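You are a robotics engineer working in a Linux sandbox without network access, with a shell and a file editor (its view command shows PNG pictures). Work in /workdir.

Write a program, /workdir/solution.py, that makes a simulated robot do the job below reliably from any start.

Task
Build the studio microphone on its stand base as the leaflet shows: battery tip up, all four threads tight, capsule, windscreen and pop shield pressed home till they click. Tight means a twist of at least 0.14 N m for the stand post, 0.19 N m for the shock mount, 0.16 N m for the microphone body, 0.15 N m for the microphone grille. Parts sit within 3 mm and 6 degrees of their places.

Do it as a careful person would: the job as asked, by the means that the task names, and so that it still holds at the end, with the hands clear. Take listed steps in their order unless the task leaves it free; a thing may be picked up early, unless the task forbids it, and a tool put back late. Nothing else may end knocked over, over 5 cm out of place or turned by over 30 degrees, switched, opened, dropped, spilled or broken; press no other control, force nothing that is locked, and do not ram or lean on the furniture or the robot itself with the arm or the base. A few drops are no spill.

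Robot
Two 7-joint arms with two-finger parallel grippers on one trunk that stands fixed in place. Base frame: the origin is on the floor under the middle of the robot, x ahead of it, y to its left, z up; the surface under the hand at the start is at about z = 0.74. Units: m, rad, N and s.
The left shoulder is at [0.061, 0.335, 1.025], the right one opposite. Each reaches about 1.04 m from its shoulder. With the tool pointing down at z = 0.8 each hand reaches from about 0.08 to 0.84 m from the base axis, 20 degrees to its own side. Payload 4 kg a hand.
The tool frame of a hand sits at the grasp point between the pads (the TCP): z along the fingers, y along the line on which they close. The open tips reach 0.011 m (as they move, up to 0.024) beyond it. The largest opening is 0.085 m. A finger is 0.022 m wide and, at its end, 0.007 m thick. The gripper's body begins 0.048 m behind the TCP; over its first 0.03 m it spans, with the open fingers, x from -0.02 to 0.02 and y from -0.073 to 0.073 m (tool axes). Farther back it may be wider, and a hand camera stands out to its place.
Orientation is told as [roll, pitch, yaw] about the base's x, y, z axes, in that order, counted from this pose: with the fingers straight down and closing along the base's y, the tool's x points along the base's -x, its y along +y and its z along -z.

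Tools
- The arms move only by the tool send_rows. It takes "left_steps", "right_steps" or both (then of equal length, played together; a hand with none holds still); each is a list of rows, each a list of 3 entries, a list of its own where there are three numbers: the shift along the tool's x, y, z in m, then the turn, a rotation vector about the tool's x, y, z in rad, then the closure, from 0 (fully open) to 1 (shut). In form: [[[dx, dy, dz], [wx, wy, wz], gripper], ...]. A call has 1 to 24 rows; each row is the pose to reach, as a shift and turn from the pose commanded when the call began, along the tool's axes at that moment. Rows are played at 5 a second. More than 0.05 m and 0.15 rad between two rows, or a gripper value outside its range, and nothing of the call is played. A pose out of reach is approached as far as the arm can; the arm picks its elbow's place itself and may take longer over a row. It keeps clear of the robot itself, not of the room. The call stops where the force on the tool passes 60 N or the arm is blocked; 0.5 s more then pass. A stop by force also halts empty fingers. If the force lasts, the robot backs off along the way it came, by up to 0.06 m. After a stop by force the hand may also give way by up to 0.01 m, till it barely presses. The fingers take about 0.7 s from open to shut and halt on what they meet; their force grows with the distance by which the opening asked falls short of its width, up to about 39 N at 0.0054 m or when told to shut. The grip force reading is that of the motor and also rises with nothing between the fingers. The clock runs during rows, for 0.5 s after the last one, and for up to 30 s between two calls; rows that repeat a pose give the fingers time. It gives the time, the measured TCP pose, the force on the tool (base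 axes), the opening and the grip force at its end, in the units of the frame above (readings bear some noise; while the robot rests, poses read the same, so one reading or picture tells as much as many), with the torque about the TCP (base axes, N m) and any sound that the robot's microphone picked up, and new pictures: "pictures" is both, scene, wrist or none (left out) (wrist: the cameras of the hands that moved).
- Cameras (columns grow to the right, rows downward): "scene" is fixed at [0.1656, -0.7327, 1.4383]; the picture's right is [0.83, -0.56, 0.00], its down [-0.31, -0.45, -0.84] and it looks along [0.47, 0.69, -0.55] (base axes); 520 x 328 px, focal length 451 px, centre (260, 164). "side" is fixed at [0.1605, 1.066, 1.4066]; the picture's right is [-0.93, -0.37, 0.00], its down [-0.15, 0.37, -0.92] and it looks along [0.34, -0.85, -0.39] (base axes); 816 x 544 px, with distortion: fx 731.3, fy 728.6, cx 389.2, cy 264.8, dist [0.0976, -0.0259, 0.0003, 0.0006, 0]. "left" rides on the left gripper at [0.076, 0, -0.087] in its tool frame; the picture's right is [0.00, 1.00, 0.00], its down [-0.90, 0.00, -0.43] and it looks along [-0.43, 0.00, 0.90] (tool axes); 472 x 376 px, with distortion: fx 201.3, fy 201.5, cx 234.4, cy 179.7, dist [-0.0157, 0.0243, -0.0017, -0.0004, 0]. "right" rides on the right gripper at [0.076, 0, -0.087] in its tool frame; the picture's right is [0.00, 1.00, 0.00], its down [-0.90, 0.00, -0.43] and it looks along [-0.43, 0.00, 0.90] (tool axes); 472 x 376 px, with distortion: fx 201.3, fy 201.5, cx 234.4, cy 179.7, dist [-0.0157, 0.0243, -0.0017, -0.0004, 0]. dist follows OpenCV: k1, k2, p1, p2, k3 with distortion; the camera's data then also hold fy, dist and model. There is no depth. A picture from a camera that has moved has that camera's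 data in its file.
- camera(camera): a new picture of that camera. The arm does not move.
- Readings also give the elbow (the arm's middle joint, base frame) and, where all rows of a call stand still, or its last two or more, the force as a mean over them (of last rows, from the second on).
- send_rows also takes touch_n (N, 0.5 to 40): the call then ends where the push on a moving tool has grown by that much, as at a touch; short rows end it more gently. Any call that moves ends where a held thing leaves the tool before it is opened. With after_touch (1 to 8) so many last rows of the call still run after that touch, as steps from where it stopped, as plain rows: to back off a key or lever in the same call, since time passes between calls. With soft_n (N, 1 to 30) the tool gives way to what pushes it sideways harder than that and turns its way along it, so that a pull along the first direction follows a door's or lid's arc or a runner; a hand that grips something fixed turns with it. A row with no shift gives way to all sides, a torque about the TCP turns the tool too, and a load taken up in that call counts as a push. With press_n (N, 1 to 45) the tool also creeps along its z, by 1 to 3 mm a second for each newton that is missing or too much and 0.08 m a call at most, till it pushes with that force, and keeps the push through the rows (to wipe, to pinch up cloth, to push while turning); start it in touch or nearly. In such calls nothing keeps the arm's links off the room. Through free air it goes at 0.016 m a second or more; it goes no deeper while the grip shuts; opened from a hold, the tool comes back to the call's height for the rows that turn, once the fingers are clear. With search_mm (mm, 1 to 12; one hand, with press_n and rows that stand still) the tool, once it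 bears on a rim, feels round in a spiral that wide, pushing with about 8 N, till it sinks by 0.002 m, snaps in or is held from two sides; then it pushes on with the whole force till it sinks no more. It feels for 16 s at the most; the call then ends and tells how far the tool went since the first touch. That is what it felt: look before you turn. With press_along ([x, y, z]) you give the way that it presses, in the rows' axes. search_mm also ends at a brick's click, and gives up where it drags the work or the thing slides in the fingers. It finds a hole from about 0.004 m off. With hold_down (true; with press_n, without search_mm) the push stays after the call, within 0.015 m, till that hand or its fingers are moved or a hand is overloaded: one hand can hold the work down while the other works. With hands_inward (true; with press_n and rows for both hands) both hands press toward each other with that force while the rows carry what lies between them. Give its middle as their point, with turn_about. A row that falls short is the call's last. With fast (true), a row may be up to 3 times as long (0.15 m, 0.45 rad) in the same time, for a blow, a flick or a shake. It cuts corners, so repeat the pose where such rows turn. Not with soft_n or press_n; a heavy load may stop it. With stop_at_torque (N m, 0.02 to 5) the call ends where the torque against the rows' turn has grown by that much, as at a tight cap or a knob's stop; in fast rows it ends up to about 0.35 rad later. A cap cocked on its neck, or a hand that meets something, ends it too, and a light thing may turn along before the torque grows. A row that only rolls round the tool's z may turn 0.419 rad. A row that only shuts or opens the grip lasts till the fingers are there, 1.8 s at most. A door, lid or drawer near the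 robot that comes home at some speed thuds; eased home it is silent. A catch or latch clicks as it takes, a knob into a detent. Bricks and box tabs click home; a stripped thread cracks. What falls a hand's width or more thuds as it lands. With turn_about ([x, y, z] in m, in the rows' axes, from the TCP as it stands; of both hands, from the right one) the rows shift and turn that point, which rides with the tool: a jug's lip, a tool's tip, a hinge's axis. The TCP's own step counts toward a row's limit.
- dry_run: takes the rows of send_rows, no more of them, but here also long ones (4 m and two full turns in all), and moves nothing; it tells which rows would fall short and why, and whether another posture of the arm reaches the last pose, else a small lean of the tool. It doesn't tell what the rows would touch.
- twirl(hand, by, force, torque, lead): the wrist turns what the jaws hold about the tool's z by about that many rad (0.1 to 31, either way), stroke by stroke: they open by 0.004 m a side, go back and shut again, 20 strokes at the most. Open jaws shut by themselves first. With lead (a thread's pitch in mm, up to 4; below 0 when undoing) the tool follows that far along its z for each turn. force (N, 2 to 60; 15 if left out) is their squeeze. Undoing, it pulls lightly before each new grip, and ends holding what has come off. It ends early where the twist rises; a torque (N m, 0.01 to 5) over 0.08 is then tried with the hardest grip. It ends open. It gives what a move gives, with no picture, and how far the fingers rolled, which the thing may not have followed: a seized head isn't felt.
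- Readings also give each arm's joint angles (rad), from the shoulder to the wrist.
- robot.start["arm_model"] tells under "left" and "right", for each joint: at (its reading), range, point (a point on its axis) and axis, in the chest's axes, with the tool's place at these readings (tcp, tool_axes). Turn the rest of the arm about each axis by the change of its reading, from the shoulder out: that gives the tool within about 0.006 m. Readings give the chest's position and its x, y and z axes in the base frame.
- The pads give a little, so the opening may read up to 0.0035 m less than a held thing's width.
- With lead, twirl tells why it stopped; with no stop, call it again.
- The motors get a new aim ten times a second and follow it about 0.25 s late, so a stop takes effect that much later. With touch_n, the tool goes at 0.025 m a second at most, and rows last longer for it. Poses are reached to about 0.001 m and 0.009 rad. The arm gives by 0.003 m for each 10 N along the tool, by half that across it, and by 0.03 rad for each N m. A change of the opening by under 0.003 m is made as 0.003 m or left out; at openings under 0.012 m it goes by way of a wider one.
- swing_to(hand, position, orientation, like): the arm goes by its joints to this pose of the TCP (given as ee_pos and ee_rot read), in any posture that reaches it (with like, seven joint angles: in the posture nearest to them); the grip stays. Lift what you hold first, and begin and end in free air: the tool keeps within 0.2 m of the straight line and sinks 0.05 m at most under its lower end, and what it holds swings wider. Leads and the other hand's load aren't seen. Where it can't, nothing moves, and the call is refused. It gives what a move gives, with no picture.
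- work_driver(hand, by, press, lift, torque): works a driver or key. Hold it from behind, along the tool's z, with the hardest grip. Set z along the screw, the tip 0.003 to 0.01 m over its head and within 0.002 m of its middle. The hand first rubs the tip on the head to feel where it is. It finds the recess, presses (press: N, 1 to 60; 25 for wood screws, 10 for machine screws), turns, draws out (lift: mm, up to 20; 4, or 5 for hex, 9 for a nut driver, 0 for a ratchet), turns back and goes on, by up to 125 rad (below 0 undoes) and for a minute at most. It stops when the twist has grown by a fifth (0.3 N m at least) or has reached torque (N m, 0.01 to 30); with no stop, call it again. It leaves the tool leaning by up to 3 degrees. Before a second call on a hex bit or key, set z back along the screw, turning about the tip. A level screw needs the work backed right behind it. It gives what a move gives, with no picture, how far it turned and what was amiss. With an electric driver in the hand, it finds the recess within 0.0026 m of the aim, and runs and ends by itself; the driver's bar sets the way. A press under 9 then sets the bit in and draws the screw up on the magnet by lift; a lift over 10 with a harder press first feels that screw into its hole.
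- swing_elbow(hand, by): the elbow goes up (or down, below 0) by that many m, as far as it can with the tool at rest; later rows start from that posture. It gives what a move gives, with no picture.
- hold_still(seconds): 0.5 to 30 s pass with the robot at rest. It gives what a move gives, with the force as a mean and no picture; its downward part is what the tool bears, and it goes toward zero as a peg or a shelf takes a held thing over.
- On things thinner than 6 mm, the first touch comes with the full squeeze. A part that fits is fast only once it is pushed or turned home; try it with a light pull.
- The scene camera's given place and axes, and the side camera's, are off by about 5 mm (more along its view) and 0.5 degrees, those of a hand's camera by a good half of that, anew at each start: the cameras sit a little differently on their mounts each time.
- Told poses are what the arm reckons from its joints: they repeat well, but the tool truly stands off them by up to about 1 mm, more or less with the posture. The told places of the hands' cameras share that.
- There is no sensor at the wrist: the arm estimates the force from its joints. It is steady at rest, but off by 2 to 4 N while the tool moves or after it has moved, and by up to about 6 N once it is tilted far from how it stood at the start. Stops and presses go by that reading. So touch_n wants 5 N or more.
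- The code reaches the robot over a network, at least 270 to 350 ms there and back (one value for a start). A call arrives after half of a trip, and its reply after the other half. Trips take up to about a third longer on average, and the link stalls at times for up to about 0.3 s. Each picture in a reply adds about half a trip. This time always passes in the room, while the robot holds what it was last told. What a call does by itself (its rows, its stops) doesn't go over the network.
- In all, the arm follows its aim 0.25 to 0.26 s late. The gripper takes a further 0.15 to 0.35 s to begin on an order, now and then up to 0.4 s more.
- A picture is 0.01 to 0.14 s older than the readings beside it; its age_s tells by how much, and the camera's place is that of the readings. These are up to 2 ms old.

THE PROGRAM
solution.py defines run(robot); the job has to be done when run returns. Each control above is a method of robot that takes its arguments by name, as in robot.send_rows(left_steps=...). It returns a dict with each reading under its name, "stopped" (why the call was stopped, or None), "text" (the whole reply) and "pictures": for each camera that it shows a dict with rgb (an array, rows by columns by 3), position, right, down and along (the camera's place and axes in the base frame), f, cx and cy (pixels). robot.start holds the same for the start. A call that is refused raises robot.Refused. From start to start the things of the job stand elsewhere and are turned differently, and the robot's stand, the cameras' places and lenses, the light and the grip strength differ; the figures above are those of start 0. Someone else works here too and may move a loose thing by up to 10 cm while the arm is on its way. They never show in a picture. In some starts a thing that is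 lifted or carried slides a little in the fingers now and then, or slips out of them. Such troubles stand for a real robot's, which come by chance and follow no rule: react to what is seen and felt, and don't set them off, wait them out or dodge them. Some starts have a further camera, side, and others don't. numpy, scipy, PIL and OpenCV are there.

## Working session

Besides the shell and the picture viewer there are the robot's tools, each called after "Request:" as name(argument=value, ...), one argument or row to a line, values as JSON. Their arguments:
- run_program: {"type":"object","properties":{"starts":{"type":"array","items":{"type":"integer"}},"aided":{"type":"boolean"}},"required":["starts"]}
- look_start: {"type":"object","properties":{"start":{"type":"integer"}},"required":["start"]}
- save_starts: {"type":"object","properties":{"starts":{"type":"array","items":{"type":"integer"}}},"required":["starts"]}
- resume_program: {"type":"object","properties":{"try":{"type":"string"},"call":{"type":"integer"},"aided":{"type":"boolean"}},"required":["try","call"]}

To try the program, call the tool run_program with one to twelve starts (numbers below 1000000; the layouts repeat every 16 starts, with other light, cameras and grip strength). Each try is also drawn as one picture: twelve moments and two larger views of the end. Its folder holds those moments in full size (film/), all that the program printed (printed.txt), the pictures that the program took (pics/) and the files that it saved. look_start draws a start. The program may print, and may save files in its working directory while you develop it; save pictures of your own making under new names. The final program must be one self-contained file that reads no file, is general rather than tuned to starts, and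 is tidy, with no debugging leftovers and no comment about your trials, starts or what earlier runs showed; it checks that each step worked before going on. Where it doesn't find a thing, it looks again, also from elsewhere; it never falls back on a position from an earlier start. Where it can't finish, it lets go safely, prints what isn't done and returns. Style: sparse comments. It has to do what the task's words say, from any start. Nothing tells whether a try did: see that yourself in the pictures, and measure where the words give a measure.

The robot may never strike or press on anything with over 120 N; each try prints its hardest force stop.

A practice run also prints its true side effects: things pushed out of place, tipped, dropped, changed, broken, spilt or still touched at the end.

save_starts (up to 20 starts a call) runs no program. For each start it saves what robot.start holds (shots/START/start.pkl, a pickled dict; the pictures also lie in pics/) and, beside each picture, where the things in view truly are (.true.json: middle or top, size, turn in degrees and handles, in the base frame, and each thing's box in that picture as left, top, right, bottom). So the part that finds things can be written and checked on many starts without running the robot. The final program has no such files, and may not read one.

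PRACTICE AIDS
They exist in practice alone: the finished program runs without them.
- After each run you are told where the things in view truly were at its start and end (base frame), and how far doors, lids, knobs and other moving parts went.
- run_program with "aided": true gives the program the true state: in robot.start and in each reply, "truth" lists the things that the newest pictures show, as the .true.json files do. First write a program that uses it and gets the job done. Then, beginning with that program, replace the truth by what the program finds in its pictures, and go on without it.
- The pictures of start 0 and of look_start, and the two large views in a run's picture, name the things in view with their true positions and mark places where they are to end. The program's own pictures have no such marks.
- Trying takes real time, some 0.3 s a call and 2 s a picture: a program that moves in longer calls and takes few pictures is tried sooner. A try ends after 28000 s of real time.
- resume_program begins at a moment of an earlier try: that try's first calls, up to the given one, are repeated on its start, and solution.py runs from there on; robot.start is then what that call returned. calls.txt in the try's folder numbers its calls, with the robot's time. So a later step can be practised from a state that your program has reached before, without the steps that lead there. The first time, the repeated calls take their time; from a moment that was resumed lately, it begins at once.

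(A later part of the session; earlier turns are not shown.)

```bash
cd /workdir; cat src/7_job.py
```

```text
# ---------------------------------------------------------------- the job

# Two rounds of looks for each hand: x, y toward its own side, pitch, and yaw toward its own side.
SURVEYS = (((0.45, 0.26, 0, 15), (0.47, 0.02, 0, 0), (0.62, 0.08, -12, 0), (0.62, 0.30, -12, 20)),
           ((0.62, 0.45, -5, 40), (0.44, 0.40, 16, 40), (0.44, 0.12, 20, 10), (0.54, 0.12, 0, 90)))
SURVEY_HEIGHT = 1.02
SEARCH_ORDER = ("pop shield", "base", "windscreen", "shock mount", "body", "grille", "capsule",
                "battery", "post")
FLAT = [0.006, 0.006, 0, 0, 0, 0.1]
CLEAR = SAG + 0.015
CREEP = 0.002  # a row's length into a hole or out of it; a quicker pull can drag the base along
TIGHT, THREAD_TURN = 0.32, 17.5
TANG_SWING = 0.0018  # toward the hand, as the leaning pop shield is drawn from its holder
PROBES = sorted(grid(*[np.arange(-3, 4) * 0.0017] * 2, [0]), key=norm)[:29]


class Job:
    def __init__(self, robot):
        self.robot, self.scene = robot, Scene()
        self.arms = {hand: Arm(robot, hand) for hand in SIDES}

    # ------------------------------------------------------------ moving

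    def travel(self, arm, p, R):
        for other in self.arms.values():
            if other is not arm:
                self.park(other)
        self.drive(arm, p, R)

    def drive(self, arm, p, R):
        arm.mend_posture()
        for _ in range(4):
            if not arm.play(*plan_route(self.scene, arm, p, R)) and LOAD_SHIFTED not in arm.stopped:
                raise Trouble(f"the {arm.hand} arm was stopped on its way: {arm.stopped}")
            arm.mend_posture()
            if norm(p - arm.p) < 0.012 and norm(R - arm.R).max() < 0.05:
                return
        raise Trouble(f"the {arm.hand} arm did not get there")

    def park(self, arm):
        p = np.array([0.54, 0.6 * arm.side, 1.1])
        if norm(p - arm.p) > 0.03:
            self.drive(arm, p, turn(UP * 1.3 * arm.side) @ TOOL_DOWN)

    # ------------------------------------------------------------ seeing

    def look(self, arm):
        reply = self.robot.camera(camera=arm.hand)
        arm.listen(reply)
        view = View(reply["pictures"][arm.hand], arm.correction, arm.gap)
        if self.scene.mat:
            view.classify(self.scene.mat)
        return view

    def look_around(self, poses):
        views = []
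        for arm in self.arms.values():
            for x, y, pitch, yaw in poses:
                R = Rotation.from_euler("yz", [pitch, yaw * arm.side], degrees=True).as_matrix()
                with suppress(NoWay):
                    self.travel(arm, np.array([x, y * arm.side, SURVEY_HEIGHT]), R @ TOOL_DOWN)
                    views.append(self.look(arm))
        return views

    def lost(self):
        parts = self.scene.parts
        return [parts[name] for name in SEARCH_ORDER if name in parts and parts[name].p is None]

    def survey(self):
        """Look over the desk for the parts whose places are not known."""
        scene, views = self.scene, []
        for poses, least in zip(SURVEYS, (2.5 * SURE, SURE)):
            if not self.lost():
                return
            views += self.look_around(poses)
            if not scene.mat:
                scene.find_mat(views)
                for view in views:
                    view.classify(scene.mat)
            for part in self.lost():
                part.p, part.R = Fit(scene, part, views).find(least)
            if scene.mat.clutter is None and not self.lost():
                scene.map_clutter(views)

    def review(self, views, target):
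        """Bring the target up to date, dropping views that the newest one does not bear out."""
        scene = self.scene
        if target.name == "pop shield":
            holder = scene.holder
            holder.p, _ = Fit(scene, holder, views).adjust(holder.p, holder.R, [0.004, 0.004, 0, 0, 0, 0])
        pose, newest = Fit(scene, target, views).find(), Fit(scene, target, views[-1:])
        if len(views) > 1 and (pose[0] is None or newest.quality(*pose) < 2 * SURE):
            del views[:-1]
            pose = newest.find()
        target.p, target.R = pose

    def review_neighbours(self, views, target, around):
        """Bring the parts near a place up to date; those that have gone are lost."""
        for part in self.scene.things(target):
            if part.grip and part.round and norm(part.middle - around) < 0.2:
                fit = Fit(self.scene, part, views)
                if fit.in_sight():
                    pose = fit.adjust(part.p, part.R, FLAT, part.middle)
                    quality = fit.quality(*pose)
                    found = fit.find() if quality < SURE else pose
                    part.p, part.R = pose if found[0] is None and quality > 0 else found

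    def calibrate(self, arm):
        """Find how the camera sits on its mount from how the base seems to move between views."""
        base, views = self.scene.base, []
        for roll, height, x, y in ((-2.1, 0.2, 0, 0), (-2.1, 0.1, 0, 0.06), (0, 0.1, -0.06, 0),
                                   (0, 0.2, 0, 0), (2.1, 0.2, 0, 0), (2.1, 0.1, 0, -0.06)):
            R = arm.upright(base.p, roll)
            self.travel(arm, base.p + R @ [x, y, -height], R)
            views.append(self.look(arm))
        prior = np.eye(6, 8) / np.array([0.003, 0.003, 0.004, 0.006, 0.006, 0.006])[:, None]
        for _ in range(3):
            rows, misses = [prior], [-prior[:, :6] @ arm.correction]
            for view in views:
                fit = Fit(self.scene, base, [view])
                p, base.R = fit.adjust(base.p, base.R, [0.006, 0.006, 0.006, 0, 0, 0.1])
                if fit.quality(p, base.R) < 2 * SURE or norm(p - base.p) > 0.025:
                    base.p = None
                    raise Trouble("the base is not where it was")
                ray = p + DISC_TOP * UP - view.p
                weight = (np.eye(3) - 0.8 * np.outer(unit(ray), unit(ray))) / 0.0002
                rows.append(weight @ np.c_[-view.R, -np.cross(view.R.T, ray).T, np.eye(3, 2)])
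                misses.append(weight @ (p - base.p))
            change = np.linalg.lstsq(np.concatenate(rows), np.concatenate(misses), rcond=None)[0]
            arm.correction = arm.correction + change[:6]
            base.p = base.p + [*change[6:], 0]
            for view in views:
                view.aim(arm.correction)
        arm.calibrated = True

    def locate_base(self, arm):
        """Place the base by two views from opposite sides, whose errors cancel."""
        base, views = self.scene.base, []
        rolls = [arm.upright(base.p, roll) for roll in (-np.pi / 2, np.pi / 2)]
        for R in sorted(rolls, key=lambda R: norm(R - arm.R).sum()):
            self.travel(arm, base.p + UP * (base.length + 0.06), R)
            views.append(self.look(arm))
        fit = Fit(self.scene, base, views)
        pose = fit.adjust(base.p, base.R, FLAT)
        if fit.quality(*pose) < 2 * SURE or base.moved_by(*pose) > 0.008:
            base.p, base.R = fit.find()
            raise Trouble("the base is not where it was")
        base.p, base.R = pose

    def check_hold(self, arm):
        """Before a part goes in: see that the base has stayed. The grip hardly feels the soft
        windscreen, so that is looked for as well."""
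        part, base, views = arm.load.part, self.scene.base, [self.look(arm)]
        fit = Fit(self.scene, base, views)
        pose = fit.adjust(base.p, base.R, FLAT)
        if fit.quality(*pose) < SURE or base.moved_by(*pose) > 0.006:
            pose = fit.find()
            if pose[0] is not None:
                base.p, base.R = pose
            raise Trouble("the base is not where it was")
        if arm.load.soft:
            fit = Fit(self.scene, part, views)
            if fit.quality(*fit.adjust(part.p, part.R, [0.001, 0.001, 0.004, 0, 0, 0])) < SURE:
                arm.load = part.p = None
                raise Slipped("the windscreen slipped out of the fingers")

    # ------------------------------------------------------------ handling

    def approach(self, part, failed):
        """Bring a hand before the part, with a grasp planned on looks from nearby and from there."""
        views, searches = [], 0
        for _ in range(14):
            if part.p is None or (self.lost() and searches < 2):
                searches += 1
                self.survey()
            if part.p is None:
                raise Trouble(f"the {part.name} was not found")
            grasp = plan_grasp(self.scene, self.arms, part, failed)
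            if grasp is None:
                part.p = None
                raise Trouble(f"the {part.name} is out of the hands' reach")
            arm = grasp.arm
            there = norm(grasp.before - arm.p) < 0.03 and norm(grasp.R - arm.R).max() < 0.4
            try:
                self.travel(arm, *((grasp.before, grasp.R) if views else plan_side_view(self.scene, grasp)))
            except NoWay:
                failed.append(grasp)
                continue
            if there and len(views) == 2:
                return grasp
            views = views[-1:] + [self.look(arm)]
            self.review(views, part)
            if searches < 2:
                self.review_neighbours(views, part, grasp.p)
            if part.p is None:
                views = []
        raise Trouble(f"the {part.name} could not be made out")

    def close_on(self, grasp):
        arm = grasp.arm
        arm.grip(grasp.width - FOAM_SQUEEZE if grasp.soft else 0)
        if not grasp.holds():
            raise Trouble(f"the fingers did not close on the {grasp.part.name}")

    def reach(self, grasp, p, R):
        """Put the open fingers round the part."""
        arm = grasp.arm
        arm.grip(grasp.opening)
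        arm.settle_at(p - STAND_OFF * R[:, 2], R)
        arm.move(p, R, 0.005, touch_n=10)
        if norm(p - arm.p) > 0.004:
            raise Trouble(f"the hand met something near the {grasp.part.name}")

    def is_there(self, grasp):
        """With the open fingers in place: whether the part is still between them."""
        part = grasp.part
        fit = Fit(self.scene, part, [self.look(grasp.arm)])
        p, R = fit.adjust(part.p, part.R, [0.006, 0.006, 0, 0, 0, 0])
        return fit.area(p, R) < 500 or (fit.quality(p, R) > SURE / 2 and norm(p - part.p) < 0.012)

    def pick(self, grasp):
        arm, part = grasp.arm, grasp.part
        self.reach(grasp, grasp.p, grasp.R)
        if not self.is_there(grasp):
            raise Trouble(f"the {part.name} is no longer where it was")
        self.close_on(grasp)
        if grasp.use == FIT and part.round:
            arm.grip(grasp.width + 0.008)
            arm.move(grasp.p, rolled(grasp.R, np.pi / 2))
            self.close_on(grasp)
            part.p, part.R = np.r_[arm.p[:2], part.p[2]], np.eye(3)
        grasp.fix(arm.p, arm.R)
        arm.load = grasp
        if not arm.move(arm.p + 0.03 * UP, stride=0.01):
            raise Trouble(f"the {part.name} did not come up")

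    def let_go(self, arm, opening):
        """Open the fingers and draw them back."""
        arm.load = None
        arm.grip(min(opening, WIDEST))
        arm.move(arm.p - STAND_OFF * arm.R[:, 2])
        arm.grip(WIDEST)

    def set_down(self, grasp):
        arm, part = grasp.arm, grasp.part
        place = plan_place(self.scene, self.arms, grasp)
        if place is None:
            raise Trouble(f"there is no room for the {part.name}")
        p, R = grasp.holding(*place)
        self.travel(arm, p + 0.025 * UP, R)
        arm.lower(p - 0.009 * UP, R, 0.003, 14 if part is self.scene.base else 5)
        part.p, part.R = place
        if grasp.use == STAND:
            part.stood.append(part.p)
        self.let_go(arm, grasp.width + 0.02)

    def put_anywhere(self, arm):
        """Lower the load straight down till it bears, and let go."""
        part = arm.load.part
        arm.lower(np.r_[arm.p[:2], DESK], arm.R, 0.005, 6)
        arm.load = part.p = None

    def empty_hands(self):
        """After a step that went wrong: set down what is held, and draw the hands back."""
        for arm in self.arms.values():
            if arm.load:
                self.attempt(self.set_down, arm.load)
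            if arm.load:
                self.attempt(self.put_anywhere, arm)
            if arm.closure > 0:
                self.attempt(self.let_go, arm, arm.gap + 0.012)

    def fetch(self, part):
        """Take the part in the grasp that fits it, standing it up first if need be; the base is
        only set down in its working place."""
        failed = []
        for _ in range(10):
            grasp = self.approach(part, failed)
            try:
                self.pick(grasp)
                if grasp.use == FIT:
                    return grasp
                self.set_down(grasp)
                failed.clear()
                if part is self.scene.base:
                    return grasp
            except Trouble as trouble:
                print(trouble)
                failed.append(grasp)
                self.empty_hands()
        raise Trouble(f"the {part.name} could not be taken")

    # ------------------------------------------------------------ fitting

    def probe(self, arm, p, R, over, inside):
        """Lower the load till the tool is about at p, trying nearby if it lands on a rim. A load
        that has slid in the fingers stops early even in its hole, so depths are also compared;
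        one that stops above the highest rim has slid too far, and needs a new grip."""
        self.travel(arm, p + UP * (over + CLEAR), R)
        offsets, heights = list(PROBES), []
        while offsets and len(heights) < 2 * len(PROBES):
            offset = offsets.pop(0)
            arm.settle_at(np.r_[p[:2], arm.p[2]] + offset, R)
            bears = arm.lower(p + offset - 0.004 * UP, R, CREEP)
            height = arm.p[2] - p[2]
            if self.popped() or not (bears or arm.load.soft) or height > over + 0.005:
                break
            if height < inside or (heights and height < heights[-1][0] - 0.003):
                return
            if heights and height > heights[-1][0] + 0.003:
                offsets.insert(0, heights[-1][1])
            heights.append((height, offset))
            arm.move(arm.p + (inside + 0.005) * UP, R, CREEP)
        arm.move(np.r_[arm.p[:2], p[2] + over + CLEAR], R, CREEP)
        raise Trouble(f"the {arm.load.part.name} did not go in")

    def feel_in(self, arm, p, R, over):
        """Lower the pop shield till the tool is about at p, and let the tool feel for the slot
        if the tang lands on its rim. False if it does not sink near there."""
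        self.travel(arm, p + UP * (over + CLEAR), R)
        arm.settle_at(p + UP * (over + CLEAR), R)
        arm.lower(p - 0.004 * UP, R, CREEP)
        landed = arm.p[2]
        if landed - p[2] > SEATS["pop shield"].inside:
            arm.press(9, 0.4, search_mm=6)
        return norm(arm.p[:2] - p[:2]) < 0.0075 and arm.p[2] < max(p[2] + over - 0.005, landed - 0.01)

    def present(self, grasp, over):
        """Bring the part near its seat; returns the tool's pose that will seat it."""
        arm, part = grasp.arm, grasp.part
        p, R = grasp.holding(*self.scene.seat(part))
        if part.round:
            Rs = rolled(grasp.R, np.linspace(-np.pi, np.pi, 13))
            q, strain = arm.solve(np.tile(p, (13, 1)), Rs)
            strain += SEATS[part.name].pitch * np.maximum(-q[:, 6], 0)
            R = frame(-UP, Rs[np.argmin(strain + 0.1 * norm(Rs - grasp.R).max(axis=1))][:, 0])
        self.travel(arm, p + UP * (over + CLEAR) + 0.05 * self.scene.base.R[:, 0], R)
        self.check_hold(arm)
        arm.heard = arm.heard.replace("snap", "")
        return p, R

    def popped(self):
        """Whether a catch has been heard to let go."""
        return any("pop" in arm.heard for arm in self.arms.values())

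    def screw(self, grasp):
        """Turn the part, stroke by stroke; True once it is tight. A rise of the twist before the
        thread has run out only counts if it comes again."""
        arm, turned, rises = grasp.arm, 0, 0
        for _ in range(13):
            reply = self.robot.twirl(hand=arm.hand, by=max(float(arm.q[6]), 0) + HALF_STROKE, force=15,
                                     torque=TIGHT, lead=SEATS[grasp.part.name].pitch)
            arm.read(reply)
            turned += reply["fingers rolled"]
            rises = rises + 1 if "twist" in arm.stopped else 0
            if rises >= (1 if turned > THREAD_TURN else 2):
                return True
            if arm.stopped and not rises:
                break
            arm.grip(grasp.width + 0.008)
            arm.roll_wrist(HALF_STROKE)
        return False

    def push_home(self, arm, part):
        """Feel for the part's top with the fingertips, and press on it if it has yet to click.
        Returns how far the top then is above its place."""
        seat, R = SEATS[part.name], frame(-UP, arm.R[:, 0])
        top = self.scene.base.p + UP * (seat.bottom + part.length + tip_reach(seat.feeler))
        arm.grip(seat.feeler)
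        arm.move(np.r_[top[:2], arm.p[2]], R)
        for share in (0.7, 1, 0):
            arm.lower(top - 0.007 * UP, R, 0.004, 6)
            excess = arm.p[2] - top[2]
            if not share * seat.push or "snap" in arm.heard or not -0.005 < excess < 0.012:
                break
            arm.press(share * seat.push, 2)
            arm.move(arm.p + 0.01 * UP, R)
        arm.move(top + 0.04 * UP, R)
        arm.grip(WIDEST)
        return excess

    def take_off(self, grasp):
        """Lift a part that sits badly off its seat again."""
        arm, part, pitch = grasp.arm, grasp.part, SEATS[grasp.part.name].pitch
        if pitch:
            arm.read(self.robot.twirl(hand=arm.hand, by=-8 * np.pi, force=30, lead=-pitch))
        self.close_on(grasp)
        if arm.move(arm.p + 0.06 * UP, stride=CREEP, touch_n=9):
            arm.load = grasp
            grasp.follow()

    def fit(self, grasp):
        """Put a round part on the microphone, and screw or press it home."""
        arm, part, scene, seat = grasp.arm, grasp.part, self.scene, SEATS[grasp.part.name]
        over, grasp.opening = scene.base.length - seat.bottom, grasp.width + 0.016
        p, R = self.present(grasp, over)
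        try:
            self.probe(arm, p, R, over, seat.inside)
        except Slipped as slip:
            print(slip)
        held, arm.load = bool(arm.load), None
        part.p, part.R = scene.seat(part)
        for _ in range(3):
            tight = held and seat.pitch and self.screw(grasp)
            self.let_go(arm, grasp.width + 0.008)
            excess = self.push_home(arm, part)
            if excess < -0.005:
                part.p = None
                raise Trouble(f"the {part.name} did not stay on")
            if excess < 0.002 and (tight or not seat.pitch) and ("snap" in arm.heard or not seat.push):
                return
            print(f"the {part.name} is not home yet")
            part.p = scene.seat(part)[0] + excess * UP
            self.reach(grasp, p + excess * UP, R)
            self.close_on(grasp)
            held = True
        self.take_off(grasp)
        raise Trouble(f"the {part.name} would not go home")

    def plug_in(self, grasp):
        """Put the pop shield's tang in its socket, and press till it clicks."""
        arm, part, seat = grasp.arm, grasp.part, SEATS[grasp.part.name]
        over, outward = seat.joint - seat.bottom, self.scene.base.R[:, 0]
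        p, R = self.present(grasp, over)
        aim = p = p - TANG_SWING * outward
        with suppress(Slipped):
            for _ in range(3):
                if self.feel_in(arm, aim, R, over):
                    arm.press(seat.push, 2)
                if "snap" in arm.heard:
                    break
                aim = p - 0.004 * np.sign((arm.p - p) @ outward) * outward
                arm.move(np.r_[arm.p[:2], p[2] + over + CLEAR], R, CREEP, touch_n=12)
        if "snap" not in arm.heard:
            raise Trouble("the pop shield did not click home")
        part.p, part.R = self.scene.seat(part)
        self.let_go(arm, grasp.width + 0.012)

    def advance(self):
        """Do the next step."""
        scene, base = self.scene, self.scene.base
        if self.popped() and self.remaining()[0] == "grille":
            print("the capsule has come off")
            scene.lose_last()
        for arm in self.arms.values():
            arm.heard = ""
        self.survey()
        if base not in scene.fitted or base.p is None or not scene.stands(base):
            self.fetch(base)
            scene.fitted += [base] * (base not in scene.fitted)
        for arm in self.arms.values():
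            if not arm.calibrated:
                self.calibrate(arm)
        self.locate_base(self.arms[FITTER])
        part = scene.parts[self.remaining()[0]]
        (self.fit if part.round else self.plug_in)(self.fetch(part))
        scene.join(part)

    def remaining(self):
        done = [part.name for part in self.scene.fitted]
        return [name for name in SEATS if name not in done]

    def attempt(self, action, *arguments):
        """False if the action failed in any way; the hands can then still be emptied."""
        try:
            action(*arguments)
        except Exception as trouble:
            print(trouble)
            return False
        return True


def run(robot):
    job, setbacks = Job(robot), 0
    while job.remaining() and setbacks < 6:
        if job.attempt(job.advance):
            setbacks = 0
        else:
            setbacks += 1
            job.empty_hands()
    for arm in job.arms.values():
        job.attempt(job.park, arm)
    if job.remaining():
        print("Not fitted:", ", ".join(job.remaining()))
```

```bash
cd /workdir; sed -n 135,175p runs/052_start148/log.txt | cut -c1-200; grep -c TRACE runs/052_*/log.txt; grep -h PRINT runs/052_*/log.txt | cut -d' ' -f3- | sort | uniq -c
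```

```text
557 1752     gap 49.9 F [ 0.  -0.6 -2.4]
560 1759     gap 49.5 F [-1.2  0.4 -2.3]
563 1766 hold at (405.5 -73.7 1019.4) tilt 1
569 1783     send_rows ['heard: snap']
569 1783     touch at +3.4 F [-0.5 -0.3 -4.4]
575 1794     touch at +7.3 F [ 1.5  1.  -1.9]
577 1798 felt (0.3)
577 1798 == step pop shield
582 1812 tower at (373.4 -35.5 758.0) tilt 0
585 1820 review 1 pop shield at (639.5 299.1 860.9) tilt 3 q 1.0 
588 1830 review 1 pop shield at (634.7 299.1 861.0) tilt 0 q 0.6 
590 1833 review 1 pop shield at (635.7 299.1 861.0) tilt 0 q 0.6 
592 1838 review 1 pop shield at (635.7 299.1 861.0) tilt 1 q 0.6 
594 1842 review 1 pop shield at (635.5 298.1 861.0) tilt 0 q 0.7 
596 1846 review 1 pop shield at (637.5 300.1 861.1) tilt 2 q 0.5 
598 1851 review 1 pop shield at (637.5 299.6 861.1) tilt 1 q 0.5 
600 1856 review 1 pop shield at (637.5 299.6 861.1) tilt 1 q 0.6 
602 1860 review 1 pop shield at (639.0 299.6 861.1) tilt 1 q 0.7 
604 1864 review 1 pop shield at (638.9 299.6 861.0) tilt 3 q 0.7 
606 1869 review 1 pop shield at (638.9 299.6 860.8) tilt 5 q 0.5 
608 1874 review 1 pop shield at (642.1 299.6 860.7) tilt 6 q 0.5 
610 1878 review 1 pop shield at (788.8 297.9 767.7) tilt 87 q 1.0 
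614 1893 review 2 pop shield at (638.8 299.4 860.8) tilt 3 q 1.2 
614 1893 PRINT the pop shield could not be made out
614 1893 == step pop shield
620 1914 tower at (373.8 -35.2 758.0) tilt 0
623 1926 review 1 pop shield at (648.3 301.0 861.0) tilt 2 q 1.2 
626 1936 review 2 pop shield at (639.2 299.4 860.8) tilt 3 q 1.1 
627 1939 pick pop shield r F a55 lean 58 m12 w18
633 1948 there 23101 q 1.48 d 0.7
639 1966 hold at (438.3 -116.0 922.4) tilt 0
644 1978     touch at +22.1 F [ 0.2 -0.7  0.4]
645 1980     touch at +22.1 F [-0.7 -0.8 -0.3]
646 1985     send_rows ['the right tool went since the first touch: [0.0011, -0.0014, -0.0167]', 'stopped in row 2 (right hand): it sank and bears again, or is held from two sides']
646 1985     press 9 (417.7 -90.0 812.3) [1.8 1.2 0.6]
646 1985 feel_in True (2.2 0.2 1.2)
647 1988     send_rows ['heard: snap']
647 1988     press 30 (417.7 -90.0 810.7) [-1.3 -6.1 30.1]
651 1999 end real 1600 cpu 206
runs/052_start148/log.txt:0
runs/052_start149/log.txt:0
runs/052_start150/log.txt:0
runs/052_start151/log.txt:0
runs/052_start152/log.txt:0
runs/052_start153/log.txt:0
runs/052_start154/log.txt:0
runs/052_start155/log.txt:0
runs/052_start156/log.txt:0
runs/052_start157/log.txt:0
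runs/052_start158/log.txt:0
runs/052_start159/log.txt:0
      1   84 PRINT the base slipped out of the fingers
      1  133 PRINT the base did not come up
      1 360 PRINT the post is no longer where it was
      1 587 PRINT the shock mount is no longer where it was
      1 897 PRINT the body slipped out of the fingers
      1 PRINT the battery slipped out of the fingers
      1 PRINT the body slipped out of the fingers
      1 PRINT the pop shield could not be made out
```

```bash
cd /workdir; cat src/1_model.py src/2_colours.py | cut -c1-200
```

```text
"""Build the studio microphone on its stand base.

The wrist cameras find the parts by fitting solid models to the colours they see. The base is
set flat on the free strip of desk; each part is stood up, taken from above, and screwed or
pressed onto it. Lengths are in metres, except in the tables of shapes, which are in mm.
"""
from contextlib import suppress
from dataclasses import dataclass

import cv2
import numpy as np
from scipy.spatial.transform import Rotation

DESK, MAT, TRUNK = 0.740, 0.752, 0.15
UP = np.array([0.0, 0.0, 1.0])
TOOL_DOWN = np.diag([-1.0, 1.0, -1.0])
SIDES = {"left": 1, "right": -1}
ROUND = np.arange(0, 360, 15)


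class Trouble(Exception):
    """A step did not work."""


class Slipped(Trouble):
    """A part has left the fingers."""


class NoWay(Trouble):
    """No route leads to a pose."""


# ---------------------------------------------------------------- geometry

def norm(v):
    return np.linalg.norm(v, axis=-1)


def unit(v):
    return v / np.maximum(norm(v), 1e-9)[..., None]


def turn(vector):
    return Rotation.from_rotvec(vector).as_matrix()


def angle_between(a, b):
    return np.arccos(np.clip(np.sum(a * b, axis=-1), -1, 1))


def swing(a, b):
    """The shortest turn from direction a to direction b, as a rotation vector."""
    return unit(np.cross(a, b)) * angle_between(a, b)


def rolled(R, angle):
    return R @ turn(UP * np.asarray(angle)[..., None])


def heading(angle):
    return np.stack([np.cos(angle), np.sin(angle), np.zeros_like(angle)], axis=-1)


def frame(z, x):
    """Axes with the given z, and x as near to the given one as can be."""
    z, x = np.broadcast_arrays(unit(z), x)
    y = unit(np.cross(z, x))
    return np.stack([np.cross(y, z), y, z], axis=-1)


def placed(points, p, R):
    return points @ np.swapaxes(R, -1, -2) + p[..., None, :]


def placed_spheres(spheres, p, R):
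    centres = placed(spheres[..., :3], p, R)
    return np.concatenate([centres, np.broadcast_to(spheres[..., 3:], (*centres.shape[:-1], 1))], -1)


def grid(*axes):
    return np.stack(np.meshgrid(*axes, indexing="ij"), axis=-1).reshape(-1, len(axes))


def climb(score, steps, halvings):
    """Pattern search from zero; score takes a batch of parameter vectors."""
    best = np.zeros(len(steps))
    top = score(best[None])[0]
    moves = np.concatenate([np.diag(steps), -np.diag(steps)])
    for _ in range(halvings + 1):
        for _ in range(12):
            gains = score(best + moves) - top
            if gains.max() <= 0:
                break
            joint = best + moves.T @ np.maximum(gains, 0) / gains.max()
            joint_gain = score(joint[None])[0] - top
            best = joint if joint_gain > gains.max() else best + moves[gains.argmax()]
            top += max(joint_gain, gains.max())
        moves = moves / 2
    return best, top


# ---------------------------------------------------------------- shapes

(UNKNOWN, WOOD, TEAL, PAPER, GREY, BLACK, CORD, STEEL, BRASS, GOLD, WHITE, GREEN, MESH,
 FOAM, MIRROR) = range(15)
METALS = [STEEL, BRASS, GOLD]


class Piece:
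    """A convex solid of one material: an upright cylinder, or a box if it has half sizes."""

    def __init__(self, material, low, high, size, top=None, at=(0, 0), across=False):
        self.material, self.round = material, np.isscalar(size)
        self.span, self.size, self.top = np.array([low, high]), size, top
        self.centre = np.array([*at, (low + high) / 2]) / 1000
        self.axes = np.eye(3)[:, [1, 2, 0]] if across else np.eye(3)
        self.half = np.array([*np.broadcast_to(size, 2), (high - low) / 2]) / 1000
        if self.round:
            outline = heading(np.linspace(0, 2 * np.pi, 40 if size > 30 else 20, endpoint=False))
        else:
            outline = grid([-1, 1], [-1, 1], [0])
        taper = 1 if top is None else top / size
        self.ends = (outline - UP) * self.half, (outline * taper + UP) * self.half

    def cut(self, lift, floor, ceiling):
        """What lies between two heights of the cylinder once it is lifted, or None."""
        span = self.span + 1000 * lift
        if span[1] > 1000 * floor + 0.5 and span[0] < 1000 * ceiling + 0.5:
            return Piece(self.material, *np.clip(span, 1000 * floor, 1000 * ceiling), self.size, self.top)
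        return None

    def points(self, spacing=1.0):
        share = np.linspace(0, 1, 2 + int(2 * self.half[2] / spacing))[:, None, None]
        points = (self.ends[0] * (1 - share) + self.ends[1] * share).reshape(-1, 3)
        return placed(points, self.centre, self.axes)

    def distance(self, points):
        q = np.abs((points - self.centre) @ self.axes)
        if self.round:
            q[..., 0], q[..., 1] = np.hypot(q[..., 0], q[..., 1]), -1
        q -= self.half
        return norm(np.maximum(q, 0)) + np.minimum(q.max(axis=-1), 0)


class Thing:
    """Pieces stacked along z from the thing's bottom; p and R place it, p is None if lost."""

    def __init__(self, name, pieces):
        self.name, self.p, self.R = name, None, np.eye(3)
        self.grip, self.stood = GRIPS.get(name), []
        self.shape(pieces)

    def shape(self, pieces):
        self.pieces = pieces
        corners = [piece.points() for piece in pieces]
        self.corners = np.concatenate(corners)
        self.cuts = np.cumsum([0] + [len(c) for c in corners])
        self.levels = np.array([piece.centre[2] for piece in pieces])
        self.solids = [piece for piece in pieces if piece.half[2] > 0]
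        self.cue = max(self.solids, key=lambda piece: piece.half[0] * piece.half[1:].max())
        self.skin = np.concatenate([piece.points(0.008) for piece in self.solids])
        self.length = self.corners[:, 2].max()
        self.radius = norm(self.corners[:, :2]).max()
        self.round = all(piece.round for piece in pieces)

    @property
    def axis(self):
        return self.R[:, 2]

    @property
    def middle(self):
        return self.p + self.axis * self.length / 2

    @property
    def perched(self):
        """Whether it was last known off the ground, as when it sits askew on the microphone."""
        return self.p is not None and placed(self.corners, self.p, self.R)[:, 2].min() > MAT + 0.008

    def moved_by(self, p, R):
        """How far its ends would be from where they are."""
        return max(norm(p - self.p), norm(p - self.p + (R[:, 2] - self.axis) * self.length))

    def distance(self, points):
        """Signed distance of points; beyond a few centimetres only a lower bound."""
        result = norm(points - self.middle) - np.hypot(self.radius, self.length / 2)
        near = result < 0.08
        local = (points[near] - self.p) @ self.R
        result[near] = np.min([piece.distance(local) for piece in self.solids], axis=0)
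        return result


SOCKET_REACH, DISC_TOP = 0.054, 0.012
SHAPES = {
    "base": [Piece(GREY, 0, 12, 69.5), Piece(GREY, 12, 26, 13), Piece(STEEL, 26, 36, 4.7),
             Piece(BLACK, 12, 34, (8, 11), at=(54, 0)), Piece(STEEL, 34, 34, (8, 11), at=(54, 0)),
             Piece(BLACK, 34.1, 34.1, (2.5, 5.5), at=(54, 0))],
    "post": [Piece(BLACK, 0, 0, 5), Piece(STEEL, 0, 42, 11), Piece(STEEL, 42, 52, 4.7)],
    "shock mount": [Piece(BLACK, 0, 11, 20), Piece(BLACK, 11, 34, 27.3), Piece(CORD, 34, 34, 25),
                    Piece(BLACK, 34.1, 34.1, 17)],
    "body": [Piece(STEEL, 0, 19, 13.5), Piece(BRASS, 19, 40, 22), Piece(BLACK, 40, 43, 22),
             Piece(BRASS, 43, 68, 22), Piece(GOLD, 68, 78, 18), Piece(BLACK, 78, 78, 7.5)],
    "battery": [Piece(GREEN, 0, 36, 7), Piece(WHITE, 36, 50, 7)],
    "capsule": [Piece(BLACK, 0, 0, 6), Piece(WHITE, 0, 22, 13.2), Piece(GOLD, 22, 34, 12)],
    "grille": [Piece(BLACK, 0, 0, 18.5), Piece(STEEL, 0, 11, 20.7), Piece(MESH, 11, 48, 21.4),
               Piece(MESH, 48, 56, 21.4, top=12)],
    "windscreen": [Piece(BLACK, 0, 0, 18), Piece(FOAM, 0, 45, 28.5), Piece(FOAM, 45, 55, 28.5, top=23)],
    "pop shield": [Piece(STEEL, 0, 18, (2.5, 5.5)), Piece(BLACK, 18, 58, (6, 9)),
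                   Piece(BLACK, 58, 138, 3), Piece(BLACK, 174, 182, 40, across=True)],
}

# In mm: the width at the grip, where the fingertips are in a grip from above, and the heights
# at which a slanted grip may cross the axis.
GRIPS = {
    "base": (26, 15, ()),
    "post": (22, 20, (22, 29)),
    "shock mount": (54, 13, (22,)),
    "body": (44, 42, (42, 33, 52)),
    "battery": (14, 28, (26, 18, 34)),
    "capsule": (26.5, 6, (15,)),
    "grille": (43, 18, (26, 34)),
    "windscreen": (57, 18, (26, 34)),
    "pop shield": (18, None, (38, 44)),
}
NECK_WIDTH, NECK_LEVELS, FOAM_SQUEEZE = 6, (122, 98, 74), 0.008


@dataclass
class Seat:
    bottom: float       # of the seated part, over the bottom of the base
    joint: float        # the height from which the part shows
    inside: float       # this near its seat, the part has passed every rim
    pitch: float = 0.0  # of its thread, in mm
    push: float = 0.0   # a force that makes it click home
    feeler: float = 0.0  # the opening at which the fingertips land on its top


SEATS = {
    "post": Seat(0.026, 0.026, 0.0075, pitch=1.7),
    "shock mount": Seat(0.068, 0.068, 0.0075, pitch=1.7, feeler=0.048),
    "body": Seat(0.085, 0.102, 0.014, pitch=1.5),
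    "battery": Seat(0.127, 0.163, 0.03),
    "capsule": Seat(0.163, 0.163, 0.011, push=36),
    "grille": Seat(0.155, 0.155, 0.005, pitch=1.2),
    "windscreen": Seat(0.1665, 0.1665, 0.03, push=20),
    "pop shield": Seat(0.016, 0.034, 0.005, push=30),
}

# The mat's own axes: x from its front edge toward the leaflet, y to the left, z from its top.
MAT_HALF_WIDTH, DESK_EDGE = 0.275, -0.23
LEAFLET_FOOT, LEAFLET_HALF_WIDTH, LEAFLET_LEAN = 0.25, 0.215, np.radians(32)
LEAFLET_TOP, OTHER_LEAFLETS, WALL = 0.28, 0.36, 0.47
BESIDE_MAT, CLUTTER_TOP = 0.33, 0.01
CELL = 0.005
DESK_CELLS = np.arange(DESK_EDGE, 0.36, CELL), np.arange(-0.65, 0.65, CELL)
FIXTURES = {
    "small ring": ((0.035, -0.126, 0), [Piece(WHITE, 0, 16, 12), Piece(BLACK, 16, 16, 7)]),
    "large ring": ((0.115, 0.129, 0), [Piece(WHITE, 0, 16, 20.5), Piece(TEAL, 16, 16, 14)]),
    "holder": ((0.124, 0.228, 0), [Piece(WHITE, 0, 17, (10, 15))]),
}

WIDEST = 0.085
CAMERA_PLACE, CAMERA_AXES = np.array([0.076, 0.0, -0.087]), frame(np.array([-0.43, 0.0, 0.903]), [0, 1, 0])

# Rows of x, y, z in the tool's axes and a radius; a finger's are from the inner edge of its tip.
FINGER = np.array([(x * side, y, z, 0) for side in (-1, 0, 1) for x, y, z in (
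    (11, 0, 0), (11, 7, 0), (11, 0, -18), (11, 8, -14), (11, 0, -36), (12, 15, -24),
    (14, 20, -38), (14, 31, -50), (14, 31, -64), (20, 10, -56))]) / 1000
PALM = np.array([(0, y, -68, 21) for y in (-45, -22, 0, 22, 45)]
                + [(0, 0, z, 42) for z in (-100, -125)]
                + [(0, 0, z, 52) for z in (-160, -200, -240, -280, -320)]
                + [(82, 0, -97, 23), (56, 0, -114, 12), (-41, 0, -94, 21), (-41, 0, -112, 21)]
                + [(62, y, -155, 24) for y in (-28, 0, 28)]) / 1000


def tip_reach(gap):
    return np.sqrt(0.0575 ** 2 - (gap / 2 - 0.0057) ** 2) - 0.033


def hand_spheres(gap):
    """The hand as spheres in its tool axes, for one opening or an array of them."""
    gap = np.asarray(gap, float)[..., None, None]
    finger = FINGER + gap / 2 * [0, 1, 0, 0] + tip_reach(gap) * [0, 0, 1, 0]
    palm = np.broadcast_to(PALM, (*finger.shape[:-2], *PALM.shape))
    return np.concatenate([finger, finger * [1, -1, 1, 1], palm], axis=-2)


# ---------------------------------------------------------------- pictures

# Log colours as warmth, tint, lightness and grain, once the wood and the mat in a picture are
# brought to GROUND_COLOURS. Each row is a Gaussian of one material: its weight before wood and
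# before anything else (metal mirrors what it stands on), four means and four spreads.
COLOURS = np.array([
    [UNKNOWN, 0.05, 0.05, 0.10, 0.00, 4.4, -2.2, 0.600, 0.400, 0.90, 1.00],
    [WOOD, 0.81, 0.81, 0.40, -0.03, 4.9, -3.3, 0.039, 0.018, 0.16, 0.31],
    [WOOD, 0.19, 0.19, 0.36, -0.03, 4.6, -2.3, 0.083, 0.024, 0.29, 0.67],
    [TEAL, 0.94, 0.94, -0.11, -0.16, 4.6, -3.4, 0.025, 0.019, 0.16, 0.34],
    [TEAL, 0.06, 0.06, -0.09, -0.14, 4.4, -2.3, 0.034, 0.024, 0.30, 0.77],
    [PAPER, 0.84, 0.84, 0.08, -0.04, 5.2, -3.1, 0.027, 0.017, 0.16, 0.68],
    [PAPER, 0.16, 0.16, 0.10, -0.04, 4.3, -2.1, 0.057, 0.027, 0.46, 0.62],
    [GREY, 1.00, 1.00, 0.03, -0.02, 4.2, -3.2, 0.029, 0.019, 0.16, 0.56],
    [BLACK, 0.71, 0.57, 0.08, -0.02, 3.8, -2.7, 0.067, 0.030, 0.26, 0.64],
    [BLACK, 0.29, 0.43, 0.13, -0.04, 3.4, -1.8, 0.150, 0.055, 0.48, 0.52],
    [CORD, 1.00, 1.00, 0.31, 0.37, 3.2, -1.3, 0.135, 0.199, 0.54, 0.44],
    [STEEL, 0.60, 0.36, 0.13, -0.04, 4.6, -2.5, 0.094, 0.024, 0.22, 0.55],
    [STEEL, 0.39, 0.45, 0.00, -0.02, 5.1, -1.9, 0.053, 0.020, 0.26, 0.56],
    [STEEL, 0.01, 0.19, -0.05, -0.13, 4.3, -2.5, 0.064, 0.040, 0.20, 0.56],
    [BRASS, 0.61, 0.68, 0.33, -0.08, 4.8, -2.7, 0.069, 0.023, 0.25, 0.52],
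    [BRASS, 0.38, 0.16, 0.20, -0.08, 5.4, -2.3, 0.063, 0.026, 0.18, 0.49],
    [BRASS, 0.01, 0.16, 0.18, -0.16, 4.3, -2.7, 0.076, 0.034, 0.20, 0.50],
    [GOLD, 0.58, 0.75, 0.92, -0.31, 4.4, -2.3, 0.245, 0.084, 0.30, 0.48],
    [GOLD, 0.42, 0.25, 0.57, -0.18, 5.0, -2.0, 0.186, 0.057, 0.37, 0.38],
    [WHITE, 0.76, 0.78, 0.10, -0.04, 5.2, -2.6, 0.038, 0.018, 0.17, 0.57],
    [WHITE, 0.24, 0.22, 0.16, -0.06, 4.8, -2.5, 0.063, 0.026, 0.20, 0.41],
    [GREEN, 1.00, 1.00, 0.13, -0.54, 4.0, -2.4, 0.201, 0.153, 0.22, 0.47],
    [MESH, 0.31, 0.98, 0.02, -0.03, 4.6, -2.4, 0.036, 0.024, 0.30, 0.58],
    [MESH, 0.69, 0.02, 0.20, -0.01, 4.3, -2.5, 0.099, 0.019, 0.23, 0.63],
    [FOAM, 0.69, 0.41, 0.81, 0.30, 4.5, -3.3, 0.040, 0.019, 0.14, 0.42],
    [FOAM, 0.31, 0.59, 0.82, 0.28, 4.0, -2.8, 0.122, 0.028, 0.28, 0.60],
])
GROUND_COLOURS = {WOOD: (0.42, -0.035, 4.9), TEAL: (-0.11, -0.155, 4.69)}
LOG_COLOUR_AXES = np.array([[0.5, 0.37, -0.87], [0.87, -1.37, 0.5]], np.float32)
```

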